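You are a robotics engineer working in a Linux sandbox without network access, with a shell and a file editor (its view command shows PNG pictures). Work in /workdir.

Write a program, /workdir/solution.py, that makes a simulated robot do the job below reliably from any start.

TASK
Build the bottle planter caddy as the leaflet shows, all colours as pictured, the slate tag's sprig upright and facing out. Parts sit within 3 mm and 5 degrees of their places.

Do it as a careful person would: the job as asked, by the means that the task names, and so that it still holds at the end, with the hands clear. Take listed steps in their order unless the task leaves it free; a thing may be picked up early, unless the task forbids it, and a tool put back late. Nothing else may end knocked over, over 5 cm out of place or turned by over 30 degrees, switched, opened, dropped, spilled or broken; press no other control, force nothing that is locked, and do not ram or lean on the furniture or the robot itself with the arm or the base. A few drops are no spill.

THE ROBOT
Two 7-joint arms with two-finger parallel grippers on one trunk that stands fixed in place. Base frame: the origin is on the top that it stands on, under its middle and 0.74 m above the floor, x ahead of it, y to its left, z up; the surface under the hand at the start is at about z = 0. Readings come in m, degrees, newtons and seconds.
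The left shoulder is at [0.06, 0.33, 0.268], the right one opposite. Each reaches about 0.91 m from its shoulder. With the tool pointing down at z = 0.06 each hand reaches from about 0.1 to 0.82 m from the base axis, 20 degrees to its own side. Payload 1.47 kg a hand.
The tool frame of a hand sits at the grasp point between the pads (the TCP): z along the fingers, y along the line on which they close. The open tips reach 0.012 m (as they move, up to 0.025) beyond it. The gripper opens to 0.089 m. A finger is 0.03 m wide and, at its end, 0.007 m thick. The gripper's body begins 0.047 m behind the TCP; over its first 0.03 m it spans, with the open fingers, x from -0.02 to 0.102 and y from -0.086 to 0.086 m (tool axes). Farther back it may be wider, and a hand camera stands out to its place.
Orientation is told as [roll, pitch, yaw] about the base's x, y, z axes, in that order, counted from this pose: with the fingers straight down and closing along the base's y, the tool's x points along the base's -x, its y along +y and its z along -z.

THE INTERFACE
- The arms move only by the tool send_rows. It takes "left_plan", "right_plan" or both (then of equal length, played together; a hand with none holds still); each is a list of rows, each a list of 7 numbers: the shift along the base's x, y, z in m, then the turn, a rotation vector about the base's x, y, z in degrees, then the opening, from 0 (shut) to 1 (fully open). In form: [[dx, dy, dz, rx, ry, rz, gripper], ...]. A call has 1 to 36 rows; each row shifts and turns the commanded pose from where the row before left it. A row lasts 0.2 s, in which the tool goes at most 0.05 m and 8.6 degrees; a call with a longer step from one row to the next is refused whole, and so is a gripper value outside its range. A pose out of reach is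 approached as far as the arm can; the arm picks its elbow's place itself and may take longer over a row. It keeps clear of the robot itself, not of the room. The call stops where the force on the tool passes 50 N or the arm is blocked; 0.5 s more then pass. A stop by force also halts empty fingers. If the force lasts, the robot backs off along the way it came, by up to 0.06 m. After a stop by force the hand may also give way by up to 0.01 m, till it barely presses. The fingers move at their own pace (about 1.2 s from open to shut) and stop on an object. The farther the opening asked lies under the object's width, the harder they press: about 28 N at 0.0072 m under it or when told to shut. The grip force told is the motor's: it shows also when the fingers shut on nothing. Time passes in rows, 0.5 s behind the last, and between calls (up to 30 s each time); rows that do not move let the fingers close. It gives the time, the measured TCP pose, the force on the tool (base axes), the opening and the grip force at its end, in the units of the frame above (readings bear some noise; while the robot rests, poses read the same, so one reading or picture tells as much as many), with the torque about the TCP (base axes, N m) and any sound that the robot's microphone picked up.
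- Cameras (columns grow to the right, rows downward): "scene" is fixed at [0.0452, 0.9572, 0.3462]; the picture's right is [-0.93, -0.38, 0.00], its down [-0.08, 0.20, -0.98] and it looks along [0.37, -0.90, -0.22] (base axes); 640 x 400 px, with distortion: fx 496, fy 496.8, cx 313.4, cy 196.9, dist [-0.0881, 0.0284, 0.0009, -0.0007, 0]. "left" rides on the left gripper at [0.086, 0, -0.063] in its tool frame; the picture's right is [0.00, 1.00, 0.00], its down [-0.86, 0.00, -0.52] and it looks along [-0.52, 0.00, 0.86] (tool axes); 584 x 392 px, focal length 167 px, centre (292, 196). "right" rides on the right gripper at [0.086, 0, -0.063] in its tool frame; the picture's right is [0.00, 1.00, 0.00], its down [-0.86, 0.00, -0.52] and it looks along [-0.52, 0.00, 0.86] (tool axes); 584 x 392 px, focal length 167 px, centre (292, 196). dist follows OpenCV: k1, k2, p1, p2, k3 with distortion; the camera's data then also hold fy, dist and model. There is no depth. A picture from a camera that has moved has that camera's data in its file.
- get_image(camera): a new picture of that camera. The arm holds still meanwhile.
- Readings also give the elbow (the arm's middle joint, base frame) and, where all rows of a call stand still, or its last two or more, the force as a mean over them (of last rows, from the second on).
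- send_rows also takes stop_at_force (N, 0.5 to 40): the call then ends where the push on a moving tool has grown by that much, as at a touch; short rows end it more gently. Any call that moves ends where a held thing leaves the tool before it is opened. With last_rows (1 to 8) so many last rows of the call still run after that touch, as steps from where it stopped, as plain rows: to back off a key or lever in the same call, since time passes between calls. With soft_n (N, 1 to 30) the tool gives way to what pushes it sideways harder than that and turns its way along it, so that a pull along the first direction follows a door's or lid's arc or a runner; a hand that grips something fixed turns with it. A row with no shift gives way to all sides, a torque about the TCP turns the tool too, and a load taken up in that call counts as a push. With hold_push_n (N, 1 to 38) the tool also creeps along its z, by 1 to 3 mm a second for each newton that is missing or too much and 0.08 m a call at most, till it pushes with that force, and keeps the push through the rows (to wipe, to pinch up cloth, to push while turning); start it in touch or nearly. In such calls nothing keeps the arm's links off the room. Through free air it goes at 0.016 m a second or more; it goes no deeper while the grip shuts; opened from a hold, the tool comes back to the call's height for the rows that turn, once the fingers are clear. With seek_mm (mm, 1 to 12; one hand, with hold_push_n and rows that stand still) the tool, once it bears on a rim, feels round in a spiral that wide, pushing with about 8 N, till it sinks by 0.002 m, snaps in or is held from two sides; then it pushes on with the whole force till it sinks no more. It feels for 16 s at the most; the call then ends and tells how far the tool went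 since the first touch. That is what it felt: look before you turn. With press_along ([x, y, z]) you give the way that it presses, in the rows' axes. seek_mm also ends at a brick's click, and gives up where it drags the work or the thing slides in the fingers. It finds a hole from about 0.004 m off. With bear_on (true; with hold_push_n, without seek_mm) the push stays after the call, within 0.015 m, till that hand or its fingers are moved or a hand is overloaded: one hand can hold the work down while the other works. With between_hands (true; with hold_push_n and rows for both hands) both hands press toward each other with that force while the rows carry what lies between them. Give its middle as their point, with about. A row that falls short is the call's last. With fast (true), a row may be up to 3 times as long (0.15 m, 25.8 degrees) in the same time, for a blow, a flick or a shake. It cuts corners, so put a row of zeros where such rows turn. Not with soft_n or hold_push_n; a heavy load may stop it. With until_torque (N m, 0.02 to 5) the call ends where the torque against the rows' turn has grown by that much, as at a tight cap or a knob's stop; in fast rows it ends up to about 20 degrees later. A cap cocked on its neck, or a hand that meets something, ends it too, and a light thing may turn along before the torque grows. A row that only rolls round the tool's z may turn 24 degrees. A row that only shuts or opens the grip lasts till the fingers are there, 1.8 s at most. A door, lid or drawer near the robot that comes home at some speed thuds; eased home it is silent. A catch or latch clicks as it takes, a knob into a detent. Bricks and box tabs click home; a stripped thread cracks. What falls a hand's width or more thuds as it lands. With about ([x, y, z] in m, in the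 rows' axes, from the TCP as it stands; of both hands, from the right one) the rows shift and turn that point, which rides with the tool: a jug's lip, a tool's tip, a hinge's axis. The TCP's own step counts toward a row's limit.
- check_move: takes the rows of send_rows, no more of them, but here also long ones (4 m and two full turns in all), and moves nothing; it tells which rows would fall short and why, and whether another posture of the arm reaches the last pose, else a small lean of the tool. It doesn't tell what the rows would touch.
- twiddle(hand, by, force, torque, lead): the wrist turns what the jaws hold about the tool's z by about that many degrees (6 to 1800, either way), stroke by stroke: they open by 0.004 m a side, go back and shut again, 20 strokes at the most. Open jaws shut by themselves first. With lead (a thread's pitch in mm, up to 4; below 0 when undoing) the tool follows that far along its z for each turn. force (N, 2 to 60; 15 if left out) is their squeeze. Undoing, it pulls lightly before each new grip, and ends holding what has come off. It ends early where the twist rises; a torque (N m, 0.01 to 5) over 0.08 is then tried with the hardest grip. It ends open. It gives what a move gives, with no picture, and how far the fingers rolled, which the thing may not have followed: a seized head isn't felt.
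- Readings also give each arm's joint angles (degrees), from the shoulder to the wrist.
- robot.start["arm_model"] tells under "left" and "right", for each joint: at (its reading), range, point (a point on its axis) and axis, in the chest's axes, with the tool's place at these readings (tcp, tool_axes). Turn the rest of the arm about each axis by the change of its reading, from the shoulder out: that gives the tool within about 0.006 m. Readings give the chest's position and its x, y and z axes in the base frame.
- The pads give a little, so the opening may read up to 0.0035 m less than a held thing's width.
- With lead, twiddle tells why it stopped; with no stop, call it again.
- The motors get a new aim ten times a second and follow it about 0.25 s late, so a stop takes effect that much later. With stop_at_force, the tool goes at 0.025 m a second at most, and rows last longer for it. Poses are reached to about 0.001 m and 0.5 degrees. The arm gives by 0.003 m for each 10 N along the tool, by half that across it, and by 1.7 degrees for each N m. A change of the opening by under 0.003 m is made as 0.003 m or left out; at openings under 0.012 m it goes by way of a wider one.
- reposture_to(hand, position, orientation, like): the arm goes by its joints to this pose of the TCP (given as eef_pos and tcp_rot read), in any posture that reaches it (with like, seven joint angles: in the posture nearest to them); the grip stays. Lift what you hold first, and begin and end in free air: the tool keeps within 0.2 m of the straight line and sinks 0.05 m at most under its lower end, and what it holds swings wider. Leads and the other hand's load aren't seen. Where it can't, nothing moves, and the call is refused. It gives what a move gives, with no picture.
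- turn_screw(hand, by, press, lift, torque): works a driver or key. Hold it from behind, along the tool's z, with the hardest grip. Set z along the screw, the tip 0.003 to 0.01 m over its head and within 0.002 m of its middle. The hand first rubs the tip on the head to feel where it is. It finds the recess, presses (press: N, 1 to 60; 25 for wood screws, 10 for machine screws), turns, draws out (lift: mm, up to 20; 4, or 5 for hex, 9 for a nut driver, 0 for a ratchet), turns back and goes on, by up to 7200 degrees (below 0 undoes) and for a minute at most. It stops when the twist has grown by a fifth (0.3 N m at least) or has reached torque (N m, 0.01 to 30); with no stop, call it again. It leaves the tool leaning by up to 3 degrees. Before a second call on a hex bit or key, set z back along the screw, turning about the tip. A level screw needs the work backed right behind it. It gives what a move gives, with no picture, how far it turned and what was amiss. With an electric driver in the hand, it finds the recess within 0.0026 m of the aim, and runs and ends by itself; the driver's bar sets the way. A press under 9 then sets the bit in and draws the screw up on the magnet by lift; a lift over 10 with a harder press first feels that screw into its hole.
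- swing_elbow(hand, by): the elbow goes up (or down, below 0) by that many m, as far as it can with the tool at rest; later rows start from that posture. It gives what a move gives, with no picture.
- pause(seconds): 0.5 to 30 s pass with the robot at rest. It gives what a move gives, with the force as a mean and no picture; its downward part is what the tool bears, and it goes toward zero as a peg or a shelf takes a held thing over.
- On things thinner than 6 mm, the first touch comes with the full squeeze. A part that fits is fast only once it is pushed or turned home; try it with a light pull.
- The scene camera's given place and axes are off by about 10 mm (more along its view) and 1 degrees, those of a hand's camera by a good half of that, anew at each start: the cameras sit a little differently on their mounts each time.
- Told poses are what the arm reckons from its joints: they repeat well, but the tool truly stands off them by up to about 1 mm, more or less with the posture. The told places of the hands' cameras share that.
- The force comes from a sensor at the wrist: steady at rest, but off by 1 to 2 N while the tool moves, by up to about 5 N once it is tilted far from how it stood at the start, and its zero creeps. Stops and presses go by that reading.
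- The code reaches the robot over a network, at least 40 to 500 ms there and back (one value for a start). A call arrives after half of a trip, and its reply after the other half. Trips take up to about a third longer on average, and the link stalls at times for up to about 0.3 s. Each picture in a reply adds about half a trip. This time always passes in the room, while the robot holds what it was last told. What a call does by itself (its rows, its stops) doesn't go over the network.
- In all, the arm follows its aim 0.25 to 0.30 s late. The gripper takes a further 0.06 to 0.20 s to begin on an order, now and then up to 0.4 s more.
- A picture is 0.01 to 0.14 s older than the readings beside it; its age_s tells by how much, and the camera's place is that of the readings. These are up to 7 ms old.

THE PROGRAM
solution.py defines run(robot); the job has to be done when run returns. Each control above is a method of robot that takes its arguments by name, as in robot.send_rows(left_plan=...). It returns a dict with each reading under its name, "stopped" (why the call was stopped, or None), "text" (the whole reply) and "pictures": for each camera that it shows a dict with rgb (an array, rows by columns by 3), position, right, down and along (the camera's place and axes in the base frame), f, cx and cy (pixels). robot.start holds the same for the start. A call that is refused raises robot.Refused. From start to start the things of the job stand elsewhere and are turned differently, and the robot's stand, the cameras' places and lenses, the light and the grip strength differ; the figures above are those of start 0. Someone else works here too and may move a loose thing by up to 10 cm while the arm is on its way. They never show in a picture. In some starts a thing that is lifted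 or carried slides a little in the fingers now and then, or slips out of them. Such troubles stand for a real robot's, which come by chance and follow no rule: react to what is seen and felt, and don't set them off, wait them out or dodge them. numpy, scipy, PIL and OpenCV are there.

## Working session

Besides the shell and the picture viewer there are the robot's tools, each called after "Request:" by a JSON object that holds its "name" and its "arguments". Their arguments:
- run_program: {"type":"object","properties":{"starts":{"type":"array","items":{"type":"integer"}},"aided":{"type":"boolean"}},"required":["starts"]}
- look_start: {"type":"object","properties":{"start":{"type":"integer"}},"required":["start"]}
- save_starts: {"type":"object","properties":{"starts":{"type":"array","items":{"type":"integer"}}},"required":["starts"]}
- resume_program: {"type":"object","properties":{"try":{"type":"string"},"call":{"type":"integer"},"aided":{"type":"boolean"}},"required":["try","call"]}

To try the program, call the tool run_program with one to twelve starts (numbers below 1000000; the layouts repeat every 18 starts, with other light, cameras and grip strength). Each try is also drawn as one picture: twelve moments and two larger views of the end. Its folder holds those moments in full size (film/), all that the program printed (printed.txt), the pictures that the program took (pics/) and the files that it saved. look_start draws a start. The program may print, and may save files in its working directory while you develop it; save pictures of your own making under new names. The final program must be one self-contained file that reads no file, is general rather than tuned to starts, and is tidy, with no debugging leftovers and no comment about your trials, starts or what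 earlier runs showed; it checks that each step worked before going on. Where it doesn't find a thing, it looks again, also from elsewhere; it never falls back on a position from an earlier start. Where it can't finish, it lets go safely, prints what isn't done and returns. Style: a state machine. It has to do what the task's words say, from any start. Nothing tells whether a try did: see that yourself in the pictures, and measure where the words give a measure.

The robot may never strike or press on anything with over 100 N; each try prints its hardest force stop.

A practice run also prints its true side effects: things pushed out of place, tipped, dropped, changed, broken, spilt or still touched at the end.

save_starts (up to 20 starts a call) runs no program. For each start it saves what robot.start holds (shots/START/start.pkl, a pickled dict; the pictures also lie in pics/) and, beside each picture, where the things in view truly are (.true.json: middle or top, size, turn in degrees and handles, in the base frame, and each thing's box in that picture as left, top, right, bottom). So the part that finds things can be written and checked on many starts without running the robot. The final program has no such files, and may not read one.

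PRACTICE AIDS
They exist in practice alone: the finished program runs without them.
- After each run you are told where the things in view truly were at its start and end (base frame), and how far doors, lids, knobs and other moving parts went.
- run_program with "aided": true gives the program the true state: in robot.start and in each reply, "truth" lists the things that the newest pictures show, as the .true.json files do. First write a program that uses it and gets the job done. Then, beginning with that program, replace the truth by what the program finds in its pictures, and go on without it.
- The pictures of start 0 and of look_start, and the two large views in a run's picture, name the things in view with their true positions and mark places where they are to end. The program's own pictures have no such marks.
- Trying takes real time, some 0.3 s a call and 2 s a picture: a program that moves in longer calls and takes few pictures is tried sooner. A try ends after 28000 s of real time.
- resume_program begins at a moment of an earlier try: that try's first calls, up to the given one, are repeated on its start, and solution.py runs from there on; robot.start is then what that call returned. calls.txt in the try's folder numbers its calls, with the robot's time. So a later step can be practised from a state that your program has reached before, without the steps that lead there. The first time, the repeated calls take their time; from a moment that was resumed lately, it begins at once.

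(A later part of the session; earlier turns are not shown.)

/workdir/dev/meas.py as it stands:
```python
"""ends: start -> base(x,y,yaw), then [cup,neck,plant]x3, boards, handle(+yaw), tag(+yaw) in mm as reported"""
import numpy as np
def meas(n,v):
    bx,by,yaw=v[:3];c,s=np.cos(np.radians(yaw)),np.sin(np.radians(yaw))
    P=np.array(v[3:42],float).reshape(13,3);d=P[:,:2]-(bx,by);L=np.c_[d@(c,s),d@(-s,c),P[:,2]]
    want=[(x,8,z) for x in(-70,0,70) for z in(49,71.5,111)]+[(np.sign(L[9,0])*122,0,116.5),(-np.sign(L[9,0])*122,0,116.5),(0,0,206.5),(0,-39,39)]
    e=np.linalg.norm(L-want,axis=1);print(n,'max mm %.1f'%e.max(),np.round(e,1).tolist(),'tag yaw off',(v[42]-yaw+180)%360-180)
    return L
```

Request:
{"name": "run_program", "arguments": {"starts": [106,107,108,109,110,118]}}

```text
start 106: the program ran to its end; ended at 2165 s after 1208 calls; force stops 0; side effects: none; picture: runs/045_start106/film.png
truly, at the start (base frame, m): caddy base middle [0.201, 0.487, 0.017], turned -21.0 degrees; green bottle cup middle [0.063, 0.643, 0.035], turned -172.0 degrees; green bottle neck middle [0.549, 0.792, 0.04], turned 113.0 degrees; green succulent middle [0.401, 0.299, 0.031], turned -119.0 degrees; amber bottle cup middle [0.445, 0.715, 0.035], turned -89.0 degrees; amber bottle neck middle [0.275, 0.836, 0.04], turned -178.0 degrees; purple succulent middle [0.226, 0.299, 0.031], turned 24.0 degrees; blue bottle cup middle [0.213, 0.671, 0.035], turned 19.0 degrees; blue bottle neck middle [0.399, 0.899, 0.04], turned -158.0 degrees; yellow succulent middle [0.161, 0.144, 0.031], turned -32.0 degrees; end board middle [0.365, 0.2, 0.115], turned 0.0 degrees; end board middle [0.435, 0.2, 0.115], turned 0.0 degrees; handle bar middle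 [0.409, 0.511, 0.019], turned 89.0 degrees; engraved slate tag middle [0.295, 0.2, 0.037], turned -90.0 degrees; red lantern pane middle [0.442, 0.092, 0.071], turned -90.0 degrees; green lantern pane middle [0.392, 0.092, 0.071], turned -90.0 degrees
truly, at the end (base frame, m): caddy base middle [0.217, 0.529, 0.017], turned 6.0 degrees; green bottle neck middle [0.147, 0.53, 0.072], turned 38.0 degrees; green succulent middle [0.147, 0.53, 0.111], turned -51.0 degrees; amber bottle cup middle [0.216, 0.537, 0.049], turned -147.0 degrees; amber bottle neck middle [0.215, 0.537, 0.071], turned 168.0 degrees; purple succulent middle [0.215, 0.537, 0.111], turned 66.0 degrees; blue bottle cup middle [0.285, 0.544, 0.049], turned 10.0 degrees; blue bottle neck middle [0.285, 0.544, 0.071], turned -171.0 degrees; yellow succulent middle [0.285, 0.544, 0.111], turned 74.0 degrees; end board middle [0.096, 0.517, 0.117], turned -174.0 degrees; end board middle [0.338, 0.541, 0.117], turned 6.0 degrees; handle bar middle [0.217, 0.529, 0.207], turned -174.0 degrees; engraved slate tag middle [0.221, 0.49, 0.039], turned 6.0 degrees
amber cup: it has left the fingers
amber cup: the fingers met something on their way down
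amber cup: the fingers met something on their way down
amber cup: the fingers met something on their way down
amber cup: the fingers met something on their way down
amber cup: the fingers met something on their way down
green neck: it has left the fingers
green neck: it does not go in
The caddy is built.

start 107: the program ran to its end; ended at 1084 s after 768 calls; force stops 0; side effects: none; picture: runs/045_start107/film.png
truly, at the start (base frame, m): caddy base middle [0.31, 0.21, 0.017], turned -90.0 degrees; green bottle cup middle [0.576, 0.578, 0.035], turned -122.0 degrees; green bottle neck middle [0.193, 0.373, 0.04], turned -54.0 degrees; green succulent middle [0.526, -0.087, 0.031], turned 142.0 degrees; amber bottle cup middle [0.119, 0.466, 0.035], turned 170.0 degrees; amber bottle neck middle [0.402, 0.582, 0.04], turned 9.0 degrees; blue bottle cup middle [0.279, 0.624, 0.035], turned -117.0 degrees; blue bottle neck middle [0.376, 0.402, 0.04], turned 104.0 degrees; yellow succulent middle [0.205, 0.089, 0.031], turned -146.0 degrees; end board middle [0.353, -0.089, 0.115], turned -2.0 degrees; end board middle [0.423, -0.091, 0.115], turned -2.0 degrees; handle bar middle [0.449, 0.193, 0.019], turned 101.0 degrees; engraved slate tag middle [0.283, -0.086, 0.037], turned -92.0 degrees; bottle neck rack middle [0.365, 0.52, 0.017], turned -90.0 degrees; end board rack middle [0.353, -0.089, 0.015], turned -92.0 degrees; green lantern pane middle [0.392, -0.208, 0.071], turned -90.0 degrees
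truly, at the end (base frame, m): caddy base middle [0.31, 0.21, 0.017], turned -90.0 degrees; green bottle cup middle [0.318, 0.281, 0.049], turned -162.0 degrees; green bottle neck middle [0.318, 0.281, 0.072], turned -85.0 degrees; green succulent middle [0.318, 0.281, 0.111], turned 173.0 degrees; amber bottle cup middle [0.318, 0.211, 0.049], turned 70.0 degrees; amber bottle neck middle [0.318, 0.211, 0.072], turned -52.0 degrees; purple succulent middle [0.319, 0.211, 0.111], turned -138.0 degrees; blue bottle cup middle [0.318, 0.14, 0.049], turned 153.0 degrees; blue bottle neck middle [0.318, 0.141, 0.072], turned 53.0 degrees; yellow succulent middle [0.318, 0.141, 0.111], turned -115.0 degrees; end board middle [0.31, 0.332, 0.117], turned 90.0 degrees; end board middle [0.31, 0.088, 0.117], turned -90.0 degrees; handle bar middle [0.31, 0.21, 0.207], turned 90.0 degrees; engraved slate tag middle [0.271, 0.211, 0.039], turned -90.0 degrees
truly, parts that move: door lever turns from 0 (shut) to 40 (open) degrees: -0 at the start, -0 to -0 on the way, -0 at the end
purple succulent: it is not where it was
The caddy is built.

start 108: the program ran to its end; ended at 1159 s after 860 calls; force stops 0; side effects: none; picture: runs/045_start108/film.png
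truly, at the start (base frame, m): caddy base middle [0.314, 0.068, 0.017], turned 83.0 degrees; green bottle cup middle [0.458, 0.424, 0.035], turned -175.0 degrees; green bottle neck middle [0.528, 0.295, 0.04], turned -98.0 degrees; green succulent middle [0.582, -0.26, 0.031], turned -115.0 degrees; amber bottle cup middle [0.463, 0.197, 0.035], turned 173.0 degrees; amber bottle neck middle [0.211, 0.331, 0.04], turned -123.0 degrees; purple succulent middle [0.198, -0.203, 0.031], turned -116.0 degrees; blue bottle cup middle [0.122, 0.239, 0.035], turned -94.0 degrees; blue bottle neck middle [0.344, 0.406, 0.04], turned -176.0 degrees; yellow succulent middle [0.383, -0.163, 0.031], turned -94.0 degrees; end board middle [0.365, -0.3, 0.115], turned 0.0 degrees; end board middle [0.435, -0.3, 0.115], turned 0.0 degrees; handle bar middle [0.465, -0.032, 0.019], turned -81.0 degrees; engraved slate tag middle [0.295, -0.3, 0.037], turned -90.0 degrees; planter leaflet middle [0.624, 0.01, 0.133], turned -90.0 degrees; blue lantern pane middle [0.342, -0.408, 0.071], turned -90.0 degrees
truly, at the end (base frame, m): caddy base middle [0.314, 0.068, 0.017], turned 83.0 degrees; green bottle cup middle [0.298, -0.001, 0.049], turned 118.0 degrees; green bottle neck middle [0.298, -0.001, 0.072], turned -145.0 degrees; green succulent middle [0.297, -0.001, 0.111], turned -72.0 degrees; amber bottle cup middle [0.306, 0.069, 0.049], turned 146.0 degrees; amber bottle neck middle [0.306, 0.068, 0.071], turned 141.0 degrees; purple succulent middle [0.306, 0.068, 0.111], turned -93.0 degrees; blue bottle cup middle [0.315, 0.139, 0.049], turned 30.0 degrees; blue bottle neck middle [0.315, 0.138, 0.072], turned 126.0 degrees; yellow succulent middle [0.315, 0.139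, 0.111], turned -61.0 degrees; end board middle [0.328, 0.19, 0.117], turned 83.0 degrees; end board middle [0.299, -0.053, 0.117], turned 83.0 degrees; handle bar middle [0.314, 0.069, 0.207], turned -97.0 degrees; engraved slate tag middle [0.353, 0.063, 0.039], turned 83.0 degrees
truly, parts that move: door lever turns from 0 (shut) to 40 (open) degrees: -0 at the start, -0 to -0 on the way, -0 at the end
slate tag: it has left the fingers
The caddy is built.

start 109: the program ran to its end; ended at 925 s after 693 calls; force stops 0; side effects: none; picture: runs/045_start109/film.png
truly, at the start (base frame, m): caddy base middle [0.294, 0.026, 0.017], turned -91.0 degrees; green bottle neck middle [0.298, 0.398, 0.04], turned -25.0 degrees; green succulent middle [0.344, -0.184, 0.031], turned 89.0 degrees; amber bottle cup middle [0.187, 0.106, 0.035], turned 171.0 degrees; amber bottle neck middle [0.201, 0.338, 0.04], turned 23.0 degrees; purple succulent middle [0.151, -0.018, 0.031], turned 43.0 degrees; blue bottle cup middle [0.381, 0.212, 0.035], turned -85.0 degrees; blue bottle neck middle [0.5, 0.343, 0.04], turned -155.0 degrees; yellow succulent middle [0.179, -0.139, 0.031], turned -78.0 degrees; end board middle [0.365, -0.3, 0.115], turned 0.0 degrees; end board middle [0.435, -0.3, 0.115], turned 0.0 degrees; handle bar middle [0.412, -0.026, 0.019], turned -93.0 degrees; engraved slate tag middle [0.295, -0.3, 0.037], turned -90.0 degrees; handle rest middle [0.412, -0.026, 0.006], turned -93.0 degrees; green lantern pane middle [0.392, -0.408, 0.071], turned -90.0 degrees; planter leaflet middle [0.614, 0.016, 0.133], turned -93.0 degrees
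truly, at the end (base frame, m): caddy base middle [0.294, 0.026, 0.017], turned -91.0 degrees; green bottle cup middle [0.304, 0.095, 0.049], turned 100.0 degrees; green bottle neck middle [0.304, 0.095, 0.071], turned -85.0 degrees; green succulent middle [0.304, 0.096, 0.111], turned 108.0 degrees; amber bottle cup middle [0.302, 0.025, 0.049], turned 140.0 degrees; amber bottle neck middle [0.301, 0.025, 0.071], turned -39.0 degrees; purple succulent middle [0.301, 0.025, 0.111], turned 71.0 degrees; blue bottle cup middle [0.3, -0.044, 0.049], turned -126.0 degrees; blue bottle neck middle [0.3, -0.044, 0.071], turned 144.0 degrees; yellow succulent middle [0.3, -0.044, 0.111], turned -59.0 degrees; end board middle [0.296, 0.148, 0.117], turned 89.0 degrees; end board middle [0.291, -0.096, 0.117], turned 89.0 degrees; handle bar middle [0.293, 0.027, 0.207], turned -91.0 degrees; engraved slate tag middle [0.255, 0.027, 0.039], turned -91.0 degrees
truly, parts that move: door lever turns from 0 (shut) to 40 (open) degrees: -0 at the start, -0 to -0 on the way, -0 at the end
The caddy is built.

start 110: the program ran to its end; ended at 1428 s after 1009 calls; force stops 0; side effects: none; picture: runs/045_start110/film.png
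truly, at the start (base frame, m): caddy base middle [0.277, 0.054, 0.017], turned -97.0 degrees; green bottle cup middle [0.253, 0.265, 0.035], turned -93.0 degrees; green bottle neck middle [0.381, 0.317, 0.04], turned -85.0 degrees; green succulent middle [0.107, 0.033, 0.031], turned 116.0 degrees; amber bottle cup middle [0.487, 0.391, 0.035], turned 157.0 degrees; amber bottle neck middle [0.225, 0.441, 0.04], turned 78.0 degrees; purple succulent middle [0.418, -0.131, 0.031], turned 94.0 degrees; blue bottle cup middle [0.138, 0.249, 0.035], turned -118.0 degrees; blue bottle neck middle [0.3, 0.461, 0.04], turned -100.0 degrees; yellow succulent middle [0.044, -0.096, 0.031], turned 34.0 degrees; end board middle [0.331, -0.237, 0.115], turned -2.0 degrees; end board middle [0.401, -0.239, 0.115], turned -2.0 degrees; handle bar middle [0.428, 0.079, 0.019], turned -92.0 degrees; engraved slate tag middle [0.261, -0.235, 0.037], turned -92.0 degrees; end board rack middle [0.331, -0.237, 0.015], turned -92.0 degrees; red lantern pane middle [0.392, -0.358, 0.071], turned -90.0 degrees
truly, at the end (base frame, m): caddy base middle [0.277, 0.054, 0.017], turned -97.0 degrees; green bottle cup middle [0.293, 0.122, 0.049], turned -121.0 degrees; green bottle neck middle [0.293, 0.122, 0.071], turned -121.0 degrees; green succulent middle [0.293, 0.122, 0.111], turned 160.0 degrees; amber bottle cup middle [0.285, 0.053, 0.049], turned 99.0 degrees; amber bottle neck middle [0.285, 0.053, 0.071], turned -18.0 degrees; purple succulent middle [0.285, 0.052, 0.111], turned 88.0 degrees; blue bottle cup middle [0.276, -0.017, 0.049], turned -134.0 degrees; blue bottle neck middle [0.276, -0.017, 0.072], turned 173.0 degrees; yellow succulent middle [0.276, -0.017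, 0.111], turned 7.0 degrees; end board middle [0.263, -0.067, 0.117], turned 83.0 degrees; end board middle [0.291, 0.175, 0.117], turned 83.0 degrees; handle bar middle [0.277, 0.054, 0.207], turned -97.0 degrees; engraved slate tag middle [0.238, 0.059, 0.039], turned -96.0 degrees; grooved post middle [0.343, -0.77, 0.075], turned -90.0 degrees; post rack middle [0.315, -0.77, 0.015], turned -90.0 degrees
truly, parts that move: door lever turns from 0 (shut) to 40 (open) degrees: -0 at the start, -0 to -0 on the way, -0 at the end
yellow succulent: no way to set it down as it is held
yellow succulent: no way to set it down as it is held
yellow succulent: no way to set it down as it is held
yellow succulent: no way to set it down as it is held
slate tag: no grip serves to fetch it and set it down
The caddy is built.

start 118: the program ran to its end; ended at 1092 s after 741 calls; force stops 0; side effects: none; picture: runs/045_start118/film.png
truly, at the start (base frame, m): caddy base middle [0.236, 0.088, 0.017], turned 7.0 degrees; green bottle cup middle [0.07, 0.21, 0.035], turned -171.0 degrees; green bottle neck middle [0.483, 0.405, 0.04], turned 93.0 degrees; green succulent middle [0.428, -0.177, 0.031], turned 100.0 degrees; amber bottle cup middle [0.372, 0.445, 0.035], turned -178.0 degrees; amber bottle neck middle [0.426, 0.241, 0.04], turned 152.0 degrees; purple succulent middle [0.213, -0.207, 0.031], turned -64.0 degrees; blue bottle cup middle [0.273, 0.223, 0.035], turned -52.0 degrees; blue bottle neck middle [0.28, 0.409, 0.04], turned -97.0 degrees; yellow succulent middle [0.29, -0.11, 0.031], turned -70.0 degrees; end board middle [0.369, -0.285, 0.115], turned 7.0 degrees; end board middle [0.438, -0.276, 0.115], turned 7.0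 degrees; handle bar middle [0.463, 0.015, 0.019], turned -91.0 degrees; engraved slate tag middle [0.299, -0.294, 0.037], turned -83.0 degrees; end board rack middle [0.369, -0.285, 0.015], turned -83.0 degrees; green lantern pane middle [0.392, -0.408, 0.071], turned -90.0 degrees
truly, at the end (base frame, m): caddy base middle [0.236, 0.088, 0.017], turned 7.0 degrees; green bottle cup middle [0.166, 0.086, 0.049], turned -154.0 degrees; green bottle neck middle [0.166, 0.086, 0.071], turned 21.0 degrees; green succulent middle [0.166, 0.086, 0.111], turned 103.0 degrees; amber bottle cup middle [0.235, 0.095, 0.049], turned 140.0 degrees; amber bottle neck middle [0.235, 0.095, 0.072], turned 109.0 degrees; purple succulent middle [0.235, 0.095, 0.111], turned -66.0 degrees; blue bottle cup middle [0.306, 0.104, 0.049], turned -66.0 degrees; blue bottle neck middle [0.306, 0.104, 0.071], turned -160.0 degrees; yellow succulent middle [0.306, 0.104, 0.111], turned -52.0 degrees; end board middle [0.357, 0.103, 0.117], turned 7.0 degrees; end board middle [0.115, 0.072, 0.117], turned 7.0 degrees; handle bar middle [0.237, 0.088, 0.207], turned 7.0 degrees; engraved slate tag middle [0.242, 0.049, 0.039], turned 7.0 degrees
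truly, parts that move: door lever turns from 0 (shut) to 40 (open) degrees: -0 at the start, -0 to -0 on the way, -0 at the end
The caddy is built.
```

```bash
cd /workdir/dev; cat > m45.py <<'E'
from meas import *
D={106:[217,529,6, 147,530,49,147,530,72,147,530,111, 216,537,49,215,537,71,215,537,111, 285,544,49,285,544,71,285,544,111, 96,517,117,338,541,117,217,529,207,221,490,39,6],
107:[310,210,-90,318,281,49,318,281,72,318,281,111,318,211,49,318,211,72,319,211,111,318,140,49,318,141,72,318,141,111,310,332,117,310,88,117,310,210,207,271,211,39,-90],
108:[314,68,83,298,-1,49,298,-1,72,297,-1,111,306,69,49,306,68,71,306,68,111,315,139,49,315,138,72,315,139,111,328,190,117,299,-53,117,314,69,207,353,63,39,83],
109:[294,26,-91,304,95,49,304,95,71,304,96,111,302,25,49,301,25,71,301,25,111,300,-44,49,300,-44,71,300,-44,111,296,148,117,291,-96,117,293,27,207,255,27,39,-91],
110:[277,54,-97,293,122,49,293,122,71,293,122,111,285,53,49,285,53,71,285,52,111,276,-17,49,276,-17,72,276,-17,111,263,-67,117,291,175,117,277,54,207,238,59,39,-96],
118:[236,88,7,166,86,49,166,86,71,166,86,111,235,95,49,235,95,72,235,95,111,306,104,49,306,104,71,306,104,111,357,103,117,115,72,117,237,88,207,242,49,39,7]}
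for n,v in D.items(): meas(n,v)
E
python3 m45.py; ls ../runs/045_start106 ../runs/045_start106/film; cat tagview.py; ls ../runs/045_start106/pics | tail -8
```

```text
106 max mm 1.3 [0.6, 0.8, 0.6, 0.2, 1.3, 1.2, 0.8, 1.0, 0.8, 1.0, 1.0, 0.5, 0.2] tag yaw off 0
107 max mm 1.4 [1.0, 1.1, 1.0, 1.0, 1.1, 1.4, 0.0, 1.1, 1.0, 0.5, 0.5, 0.5, 1.0] tag yaw off 0
108 max mm 1.4 [0.7, 0.8, 0.7, 0.1, 1.1, 1.0, 0.7, 0.8, 0.7, 1.4, 0.5, 1.1, 0.4] tag yaw off 0
109 max mm 1.5 [1.2, 1.3, 0.8, 0.9, 1.4, 1.3, 0.8, 0.9, 0.8, 0.5, 1.0, 1.5, 0.3] tag yaw off 0
110 max mm 1.0 [0.7, 0.9, 0.7, 0.1, 0.5, 1.0, 0.7, 0.8, 0.7, 1.0, 1.0, 0.5, 0.4] tag yaw off 1
118 max mm 1.6 [1.5, 1.6, 1.5, 0.9, 1.1, 0.9, 1.6, 1.6, 1.6, 0.5, 1.2, 1.1, 1.3] tag yaw off 0
../runs/045_start106:
calls.txt
film
film.png
pics
printed.txt
solution.py

../runs/045_start106/film:
00_0s.png
01_56s.png
02_106s.png
03_198s.png
04_332s.png
05_521s.png
06_729s.png
07_953s.png
08_1176s.png
09_1465s.png
10_1802s.png
11_2165s.png
"""crop of the seated tag from the program's own late pictures: tagview.py RUN:x:y:yaw ..."""
import sys,json,glob,numpy as np,cv2
out=[]
for a in sys.argv[1:]:
    run,x,y,yaw=a.split(':');p=np.array([float(x)/1e3,float(y)/1e3,0.049]);nrm=np.array([np.sin(np.radians(float(yaw))),-np.cos(np.radians(float(yaw))),0])
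    fs=sorted(glob.glob(f'../runs/{run}/pics/*.json'),key=lambda f:int(f.split('/')[-1].split('_')[0]))[-45:];C=[]
    for f in fs:
        j=json.load(open(f))
        if 'scene' in f: continue
        d=p-j['position'];q=np.array([d@j[k] for k in('right','down','along')]);u=q[:2]/q[2]*j['f']+(j['cx'],j['cy'])
        if q[2]>0 and 30<u[0]<554 and 25<u[1]<250: C.append((-(d@nrm)/np.linalg.norm(d)**2.5,f,j))
    row=[]
    for sc,f,j in sorted(C,key=lambda c:-c[0])[:3]:
        im=cv2.imread(f.replace('.json','.png'));R=np.array([j[k] for k in('right','down','along')]);K=np.array([[j['f'],0,j['cx']],[0,j['f'],j['cy']],[0,0,1]])
        ex=np.cross([0,0,1],nrm)*0.0005;ez=np.array([0,0,-0.0005]);H=K@R@np.array([ex,ez,p-100*ex-100*ez-j['position']]).T
        w=cv2.warpPerspective(im,H,(200,200),flags=cv2.WARP_INVERSE_MAP|cv2.INTER_CUBIC);row.append(np.uint8(255*(w/255)**0.65))
    row+= [np.zeros((200,200,3),np.uint8)]*(3-len(row));col=np.vstack(row);cv2.putText(col,run[4:],(3,14),0,.5,(0,255,255),1);out.append(col)
cv2.imwrite('../tmp/a.png',np.hstack(out))
975_left.json
975_left.png
985_left.json
985_left.png
989_left.json
989_left.png
997_left.json
997_left.png
```

View /workdir/runs/045_start106/film.png

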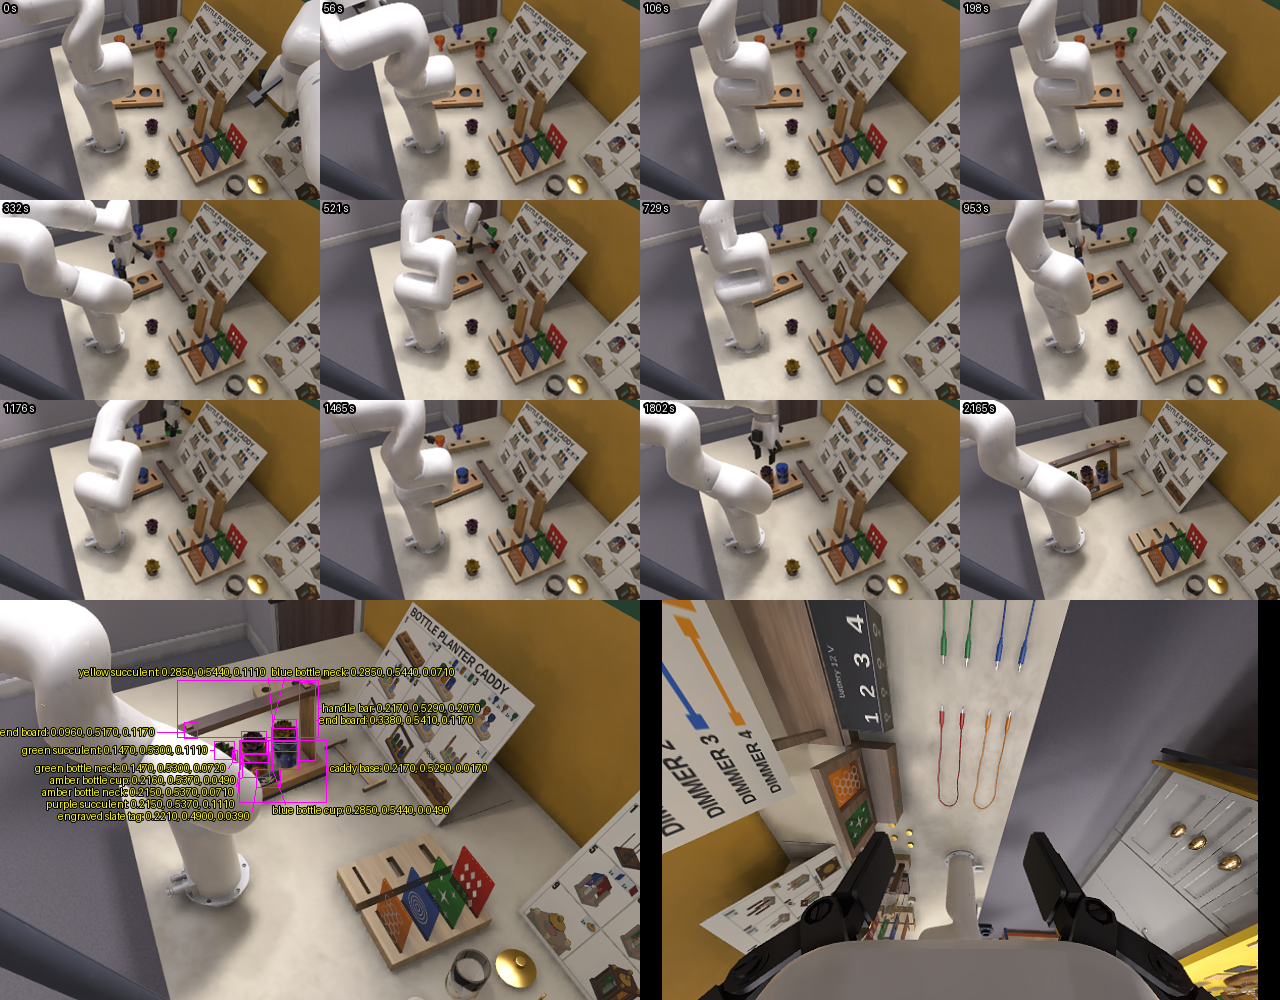

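```bash
cd /workdir/dev; cat mont.py; grep -n "slide_base" -n ../solution.py; sed -n '/def slide_base/,/def carry/p' ../solution.py; sed -n '/def lay_base/,/def choose/p' ../solution.py; ls ../runs/045_start106/pics | grep png | sort -n | tail -12; head -c 1500 ../runs/045_start106/calls.txt
```

```text
import sys,cv2,numpy as np,glob
run,cols,sc=sys.argv[1],int(sys.argv[2]),float(sys.argv[3]);ims=[]
for n in sys.argv[4:]:
    im=cv2.imread(glob.glob(f'/workdir/runs/{run}/pics/{int(n):03d}_*.png')[0]);im=np.uint8(255*(im/255)**0.8);im=cv2.resize(im,None,fx=sc,fy=sc,interpolation=cv2.INTER_CUBIC);cv2.putText(im,n,(4,18),0,.6,(0,255,255),2);ims.append(im)
while len(ims)%cols: ims.append(0*ims[0])
cv2.imwrite('/workdir/tmp/a.png',np.vstack([np.hstack(ims[i:i+cols]) for i in range(0,len(ims),cols)]))
1662:            return self.slide_base
1669:    def slide_base(self):
    def slide_base(self):
        """Slides the base over the bench, held by the wood between two of its pockets."""
        arm, base = self.arm, self.base
        arm.send([base.waypoint @ inverse(self.held)], 2 * MM)
        base.pose, base.seated = arm.pose @ self.held, True
        self.let_go()
        self.calibrate_on_base(self.look_round(arm, base.middle(), 0.14, (90, 180, 270)))
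        return self.choose

    def carry(self):
    def lay_base(self):
        """Looks at the base from near by, and has it moved if it lies where the job can't be done."""
        for arm in self.arms[:]:
            if np.linalg.norm(self.base.middle() - arm.shoulder) < 0.7:
                self.calibrate_on_base(self.look_round(arm, self.base.middle(), 0.14, FOUR_SIDES))
        self.base.waypoint = better_place_for_base(self.scene, self.arms, self.parts)
        self.base.seated = self.base.waypoint is None
        return self.choose

    def choose(self):
1211_left.png
1220_left.png
1222_left.png
1235_left.png
1238_left.png
1245_left.png
1249_left.png
1256_left.png
1260_left.png
1265_left.png
1270_left.png
1273_left.png
1 0.9 s send_rows
2 2.1 s send_rows
3 2.4 s check_move
4 3.6 s send_rows
5 11.7 s send_rows
6 12.9 s send_rows
7 14.4 s reposture_to
8 16.4 s send_rows
9 17.9 s reposture_to
10 18.2 s check_move
11 26.2 s send_rows
12 30.2 s send_rows
13 31.7 s reposture_to
14 32.8 s send_rows
15 33.1 s get_image
16 33.6 s check_move
17 36.2 s send_rows
18 36.5 s get_image
19 37.0 s check_move
20 39.6 s send_rows
21 40.0 s get_image
22 40.4 s check_move
23 42.1 s send_rows
24 43.5 s reposture_to
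25 43.8 s get_image
26 44.3 s check_move
27 46.1 s send_rows
28 46.4 s get_image
29 46.9 s check_move
30 49.5 s send_rows
31 50.9 s reposture_to
32 51.2 s get_image
33 51.7 s check_move
34 54.5 s send_rows
35 55.5 s send_rows
36 55.9 s get_image
37 56.4 s check_move
38 60.6 s send_rows
39 60.9 s get_image
40 61.4 s check_move
41 63.0 s send_rows
42 63.3 s get_image
43 63.8 s check_move
44 66.2 s send_rows
45 66.5 s get_image
46 67.0 s check_move
47 69.4 s send_rows
48 69.7 s get_image
49 70.2 s check_move
50 72.5 s send_rows
51 74.8 s reposture_to
52 75.1 s get_image
53 75.6 s check_move
54 77.2 s send_rows
55 77.5 s get_image
56 78.0 s check_move
57 79.8 s send_rows
58 80.1 s get_image
59 80.6 s check_move
60 82.8 s send_rows
61 84.3 s reposture_to
62 84.6 s get_image
63 85.1 s check_move
64 87.3 s send_rows
65 87.6 s get_image
66 88.1 s check_move
67 89.7 s send_rows
68 90.1 s get_image
69 90.6 s check_move
70 92.2 s send_rows
71 92.5 s get_image
72 93.0 s check_move
73 94.2 s send_rows
74 100.1 s s
```

```bash
cd /workdir/dev; python3 tagview.py 045_start106:221:490:6 045_start107:271:211:-90 045_start108:353:63:83 045_start109:255:27:-91 045_start110:238:59:-96 045_start118:242:49:7
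```

```text
(no output)
```

View /workdir/tmp/a.png

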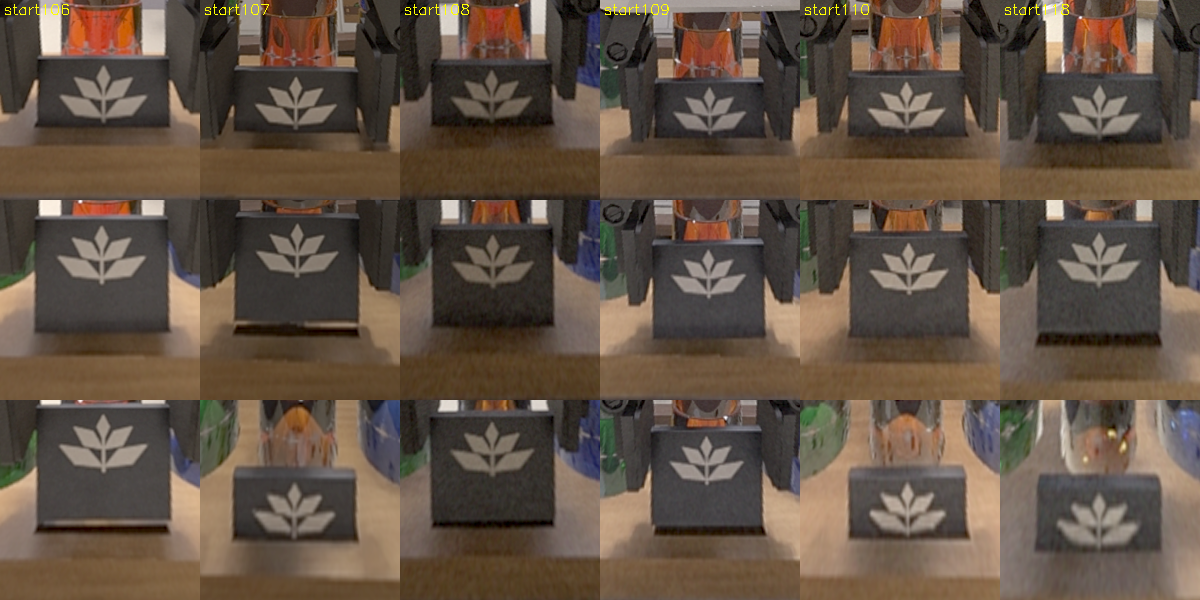

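```bash
cd /workdir/dev; python3 mont.py 045_start106 3 0.9 1235 1238 1245 1249 1256 1260 1265 1270 1273; grep -l . ../runs/*start{16,34,52,70,88}/printed.txt 2>/dev/null
```

```text
../runs/010_start16/printed.txt
../runs/016_start16/printed.txt
../runs/018_start16/printed.txt
../runs/022_start34/printed.txt
../runs/026_start52/printed.txt
../runs/027_start52/printed.txt
../runs/034_start70/printed.txt
../runs/040_start88/printed.txt
```

View /workdir/tmp/a.png

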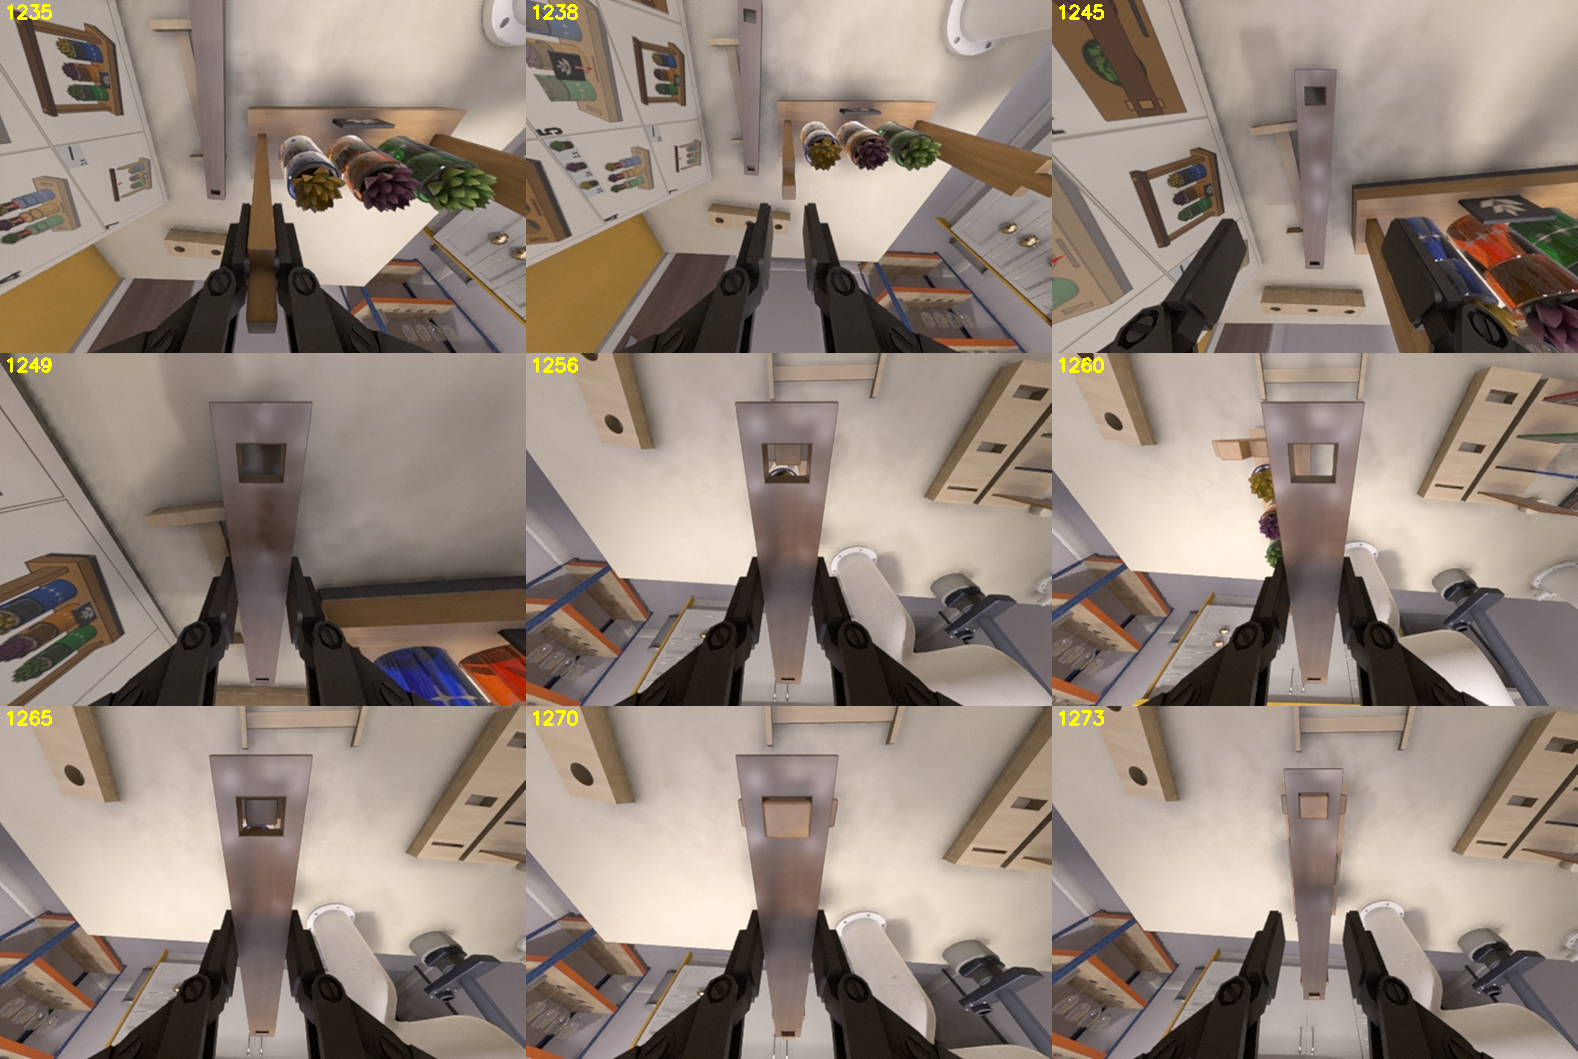

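```bash
cd /workdir/dev; awk '$2>95 && $2<1100 && NR%40==0' ../runs/045_start106/calls.txt | tr '\n' ';'; echo; ls ../runs/045_start106/pics | grep png | sort -n | tr '\n' ' ' | sed 's/_left.png//g' | head -c 1500; echo; sed -n '/def approach/,/def slide_base/p' ../solution.py; sed -n '/def recover/,/def finish/p' ../solution.py
```

```text
80 108.7 s check_move;120 153.7 s get_image;160 253.9 s reposture_to;200 335.1 s check_move;240 402.8 s send_rows;280 466.7 s send_rows;320 561.8 s send_rows;360 649.6 s send_rows;400 715.7 s send_rows;440 787.2 s reposture_to;480 851.4 s reposture_to;520 917.8 s send_rows;560 980.7 s send_rows;600 1038.2 s get_image;
000 000_right.png 000_scene.png 019 022 026 031 034 039 044 048 051 055 058 063 066 070 075 078 082 085 101_right.png 104_right.png 108_right.png 113_right.png 117_right.png 120_right.png 124_right.png 127_right.png 130_right.png 134_right.png 138_right.png 141_right.png 145_right.png 161 164 167 172 177 182 189 192 197 201 209 219 222 228 237 241 247 249 256 259 266 272 279 282 285 289 292 296 301 304 309 313 319 323 331 341 352 363 375 386 394 402 404 411 417 421 424 428 432 437 444 451 460 462 469 472 488 492 499 502 508 515 519 522 525 529 535 545 553 565 567 578 581 596 600 605 609 617 620 629 634 642 645 648 652 656 659 664 667 670 674 679 683 690 695 702 705 708 710 715 717 722 724 728 730 737 739 747 749 756 758 765 767 775 777 784 786 793 795 800 802 809 817 819 822 829 832 836 839 842 846 854 859 869 871 877 881 888 895 902 904 914 917 924 928 936 939 949 952 956 959 962 966 970 975 985 989 997 1000 1009 1012 1019 1023 1032 1034 1043 1046 1057 1062 1071 1073 1079 1082 1087 1090 1093 1097 1101 1105 1116 1120 1128 1131 1139 1141 1151 1154 1161 1165 1174 1178 1187 1190 1197 1201 1208 1211 1220 1222 1235 1238 1245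 1249 1256 1260 1265 1270 1273 
    def approach(self):
        """Hovers over the part and makes sure that it is still where it was."""
        part, arm = self.part, self.arm
        part.tries += 1
        arm.opening = FULL_OPENING
        self.travel(self.hover(self.pick_pose()))
        view = arm.look()
        merit, frame = measure(part, part.pose, [view], self.scene.known(part), 2 if part.askew else 4, part.askew)
        if merit < part.least_merit():
            part.lose()
            raise Trouble('it is not where it was')
        expected, part.pose = part.pose, turn_to_sprig(frame, [view], self.scene.known(part)) if part.kind is TAG else frame
        return self.choose if misfit(part, part.pose, expected) > 8 * MM else self.grip

    def grip(self):
        """Lowers the open fingers round the part, feeling for anything in the way, and shuts them."""
        part, arm, grip = self.part, self.arm, self.transfer.grip
        pick = self.pick_pose()
        lead = shift(*0.03 * unit(UP - pick[2, 1] * pick[:3, 1])) @ pick
        arm.opening = grip.opening
        arm.move([lifted(lead, max(arm.pose[2, 3] - lead[2, 3] - 0.01, 0))], 5 * MM)
        if arm.send([lead, pick], 4 * MM, stop_at_force=5) and arm.pose[2, 3] > pick[2, 3] + 3 * MM:
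            arm.refused.append(pick)
            raise Trouble('the fingers met something on their way down')
        arm.settle(pick, tolerance=0.7 * MM)
        arm.open_to(grip.width - 12 * MM)
        if not self.holding():
            raise Trouble(f'the fingers shut to {arm.width:.3f} m')
        self.setbacks = 0
        held = inverse(arm.pose) @ part.pose @ self.transfer.taken
        if part is self.base:
            self.held = held
            return self.slide_base
        held[1, 3] -= apply(held, grip.middle[None])[0, 1]
        frame = fit(part.shape, arm.pose @ held, [arm.look()], (2, 0.4, 2, 0.3, 1.5, 0.3), 4 * MM, about=arm.pose)[0]
        self.held = self.gripped = inverse(arm.pose) @ frame
        self.rise()
        return self.carry

    def slide_base(self):
    def recover(self):
        """Draws the hand back after any trouble.  With the part still in hand it tries again, then puts it aside."""
        if self.load and self.part is not self.base and self.holding() and self.setbacks < 7:
            self.setbacks += 1
            self.rise()
            if self.setbacks > PATIENCE or self.part.waypoint is not None:
                self.part.waypoint = min(vacant_places(self.scene, self.part), default=None,
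                                         key=lambda place: self.placing_costs(place).min() + 4 * (1 - place[2, 2]))
            return self.search if self.base.pose is None else self.carry
        if self.load:
            self.put_down()
        self.let_go()
        self.arm.untangle()
        return self.choose if self.base.merit else self.survey

    def finish(self):
```

```bash
cd /workdir/dev; python3 mont.py 045_start106 5 0.6 161 182 201 209 219 222 228 241 256 259 266 272 279 282 309 313 319 323 331 341 352 363 375 386 394 402 404 411 417 444
```

```text
(no output)
```

View /workdir/tmp/a.png

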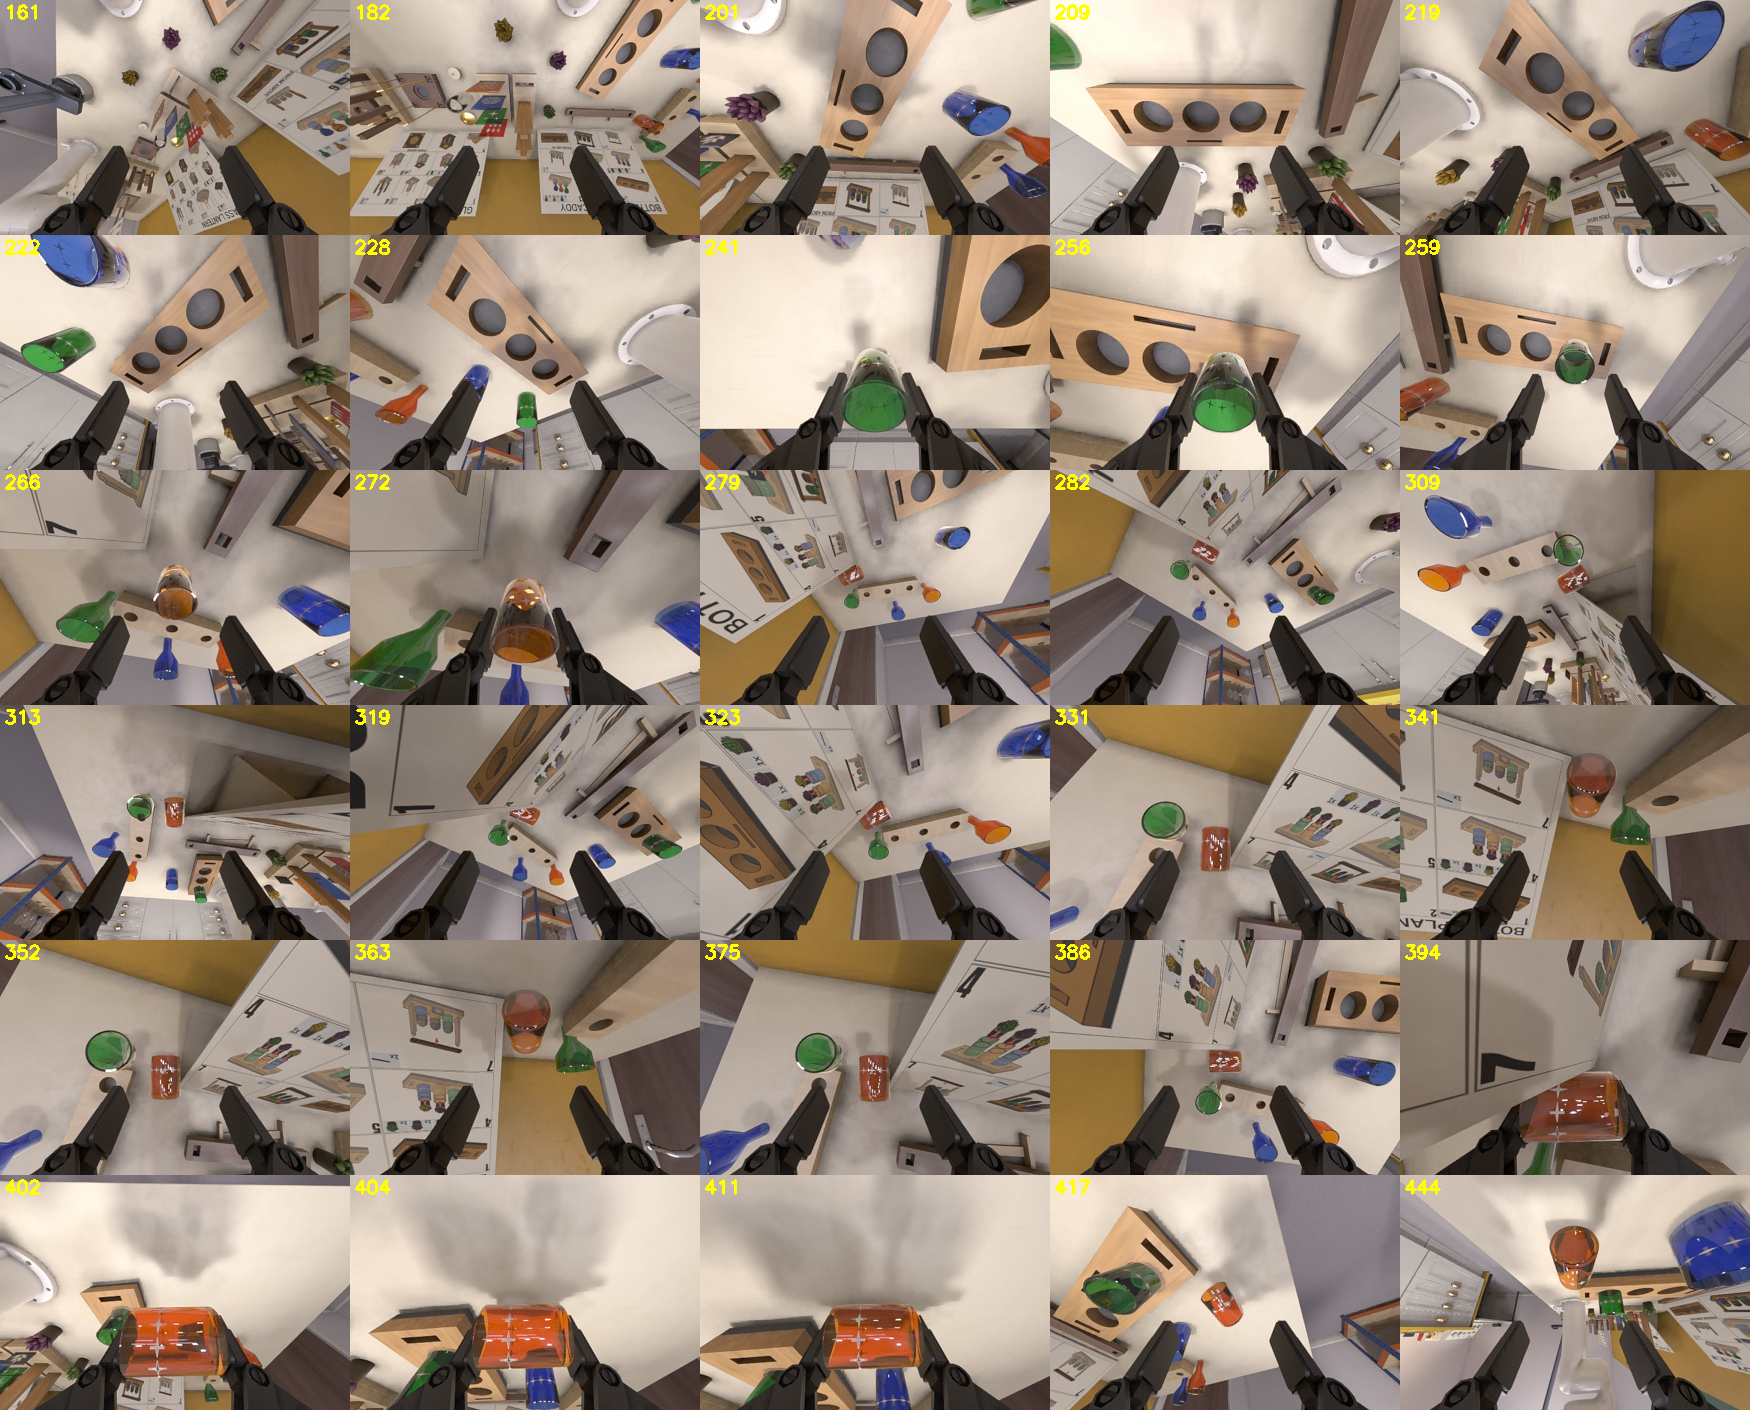

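```bash
cd /workdir/dev; python3 - <<'E'
import cv2,numpy as np,glob
ims=[]
for r in ['045_start107','045_start108','045_start109','045_start110','045_start118','043_start101','043_start102','043_start103','043_start104','043_start105']:
    f=sorted(glob.glob(f'../runs/{r}/film/*.png'))[-1];im=cv2.imread(f);im=cv2.resize(im,(640,400));cv2.putText(im,r,(4,390),0,.7,(0,255,255),2);ims.append(im)
ims+= [0*ims[0]]*2
cv2.imwrite('../tmp/a.png',np.vstack([np.hstack(ims[i:i+3]) for i in range(0,12,3)]))
E
```

```text
(no output)
```

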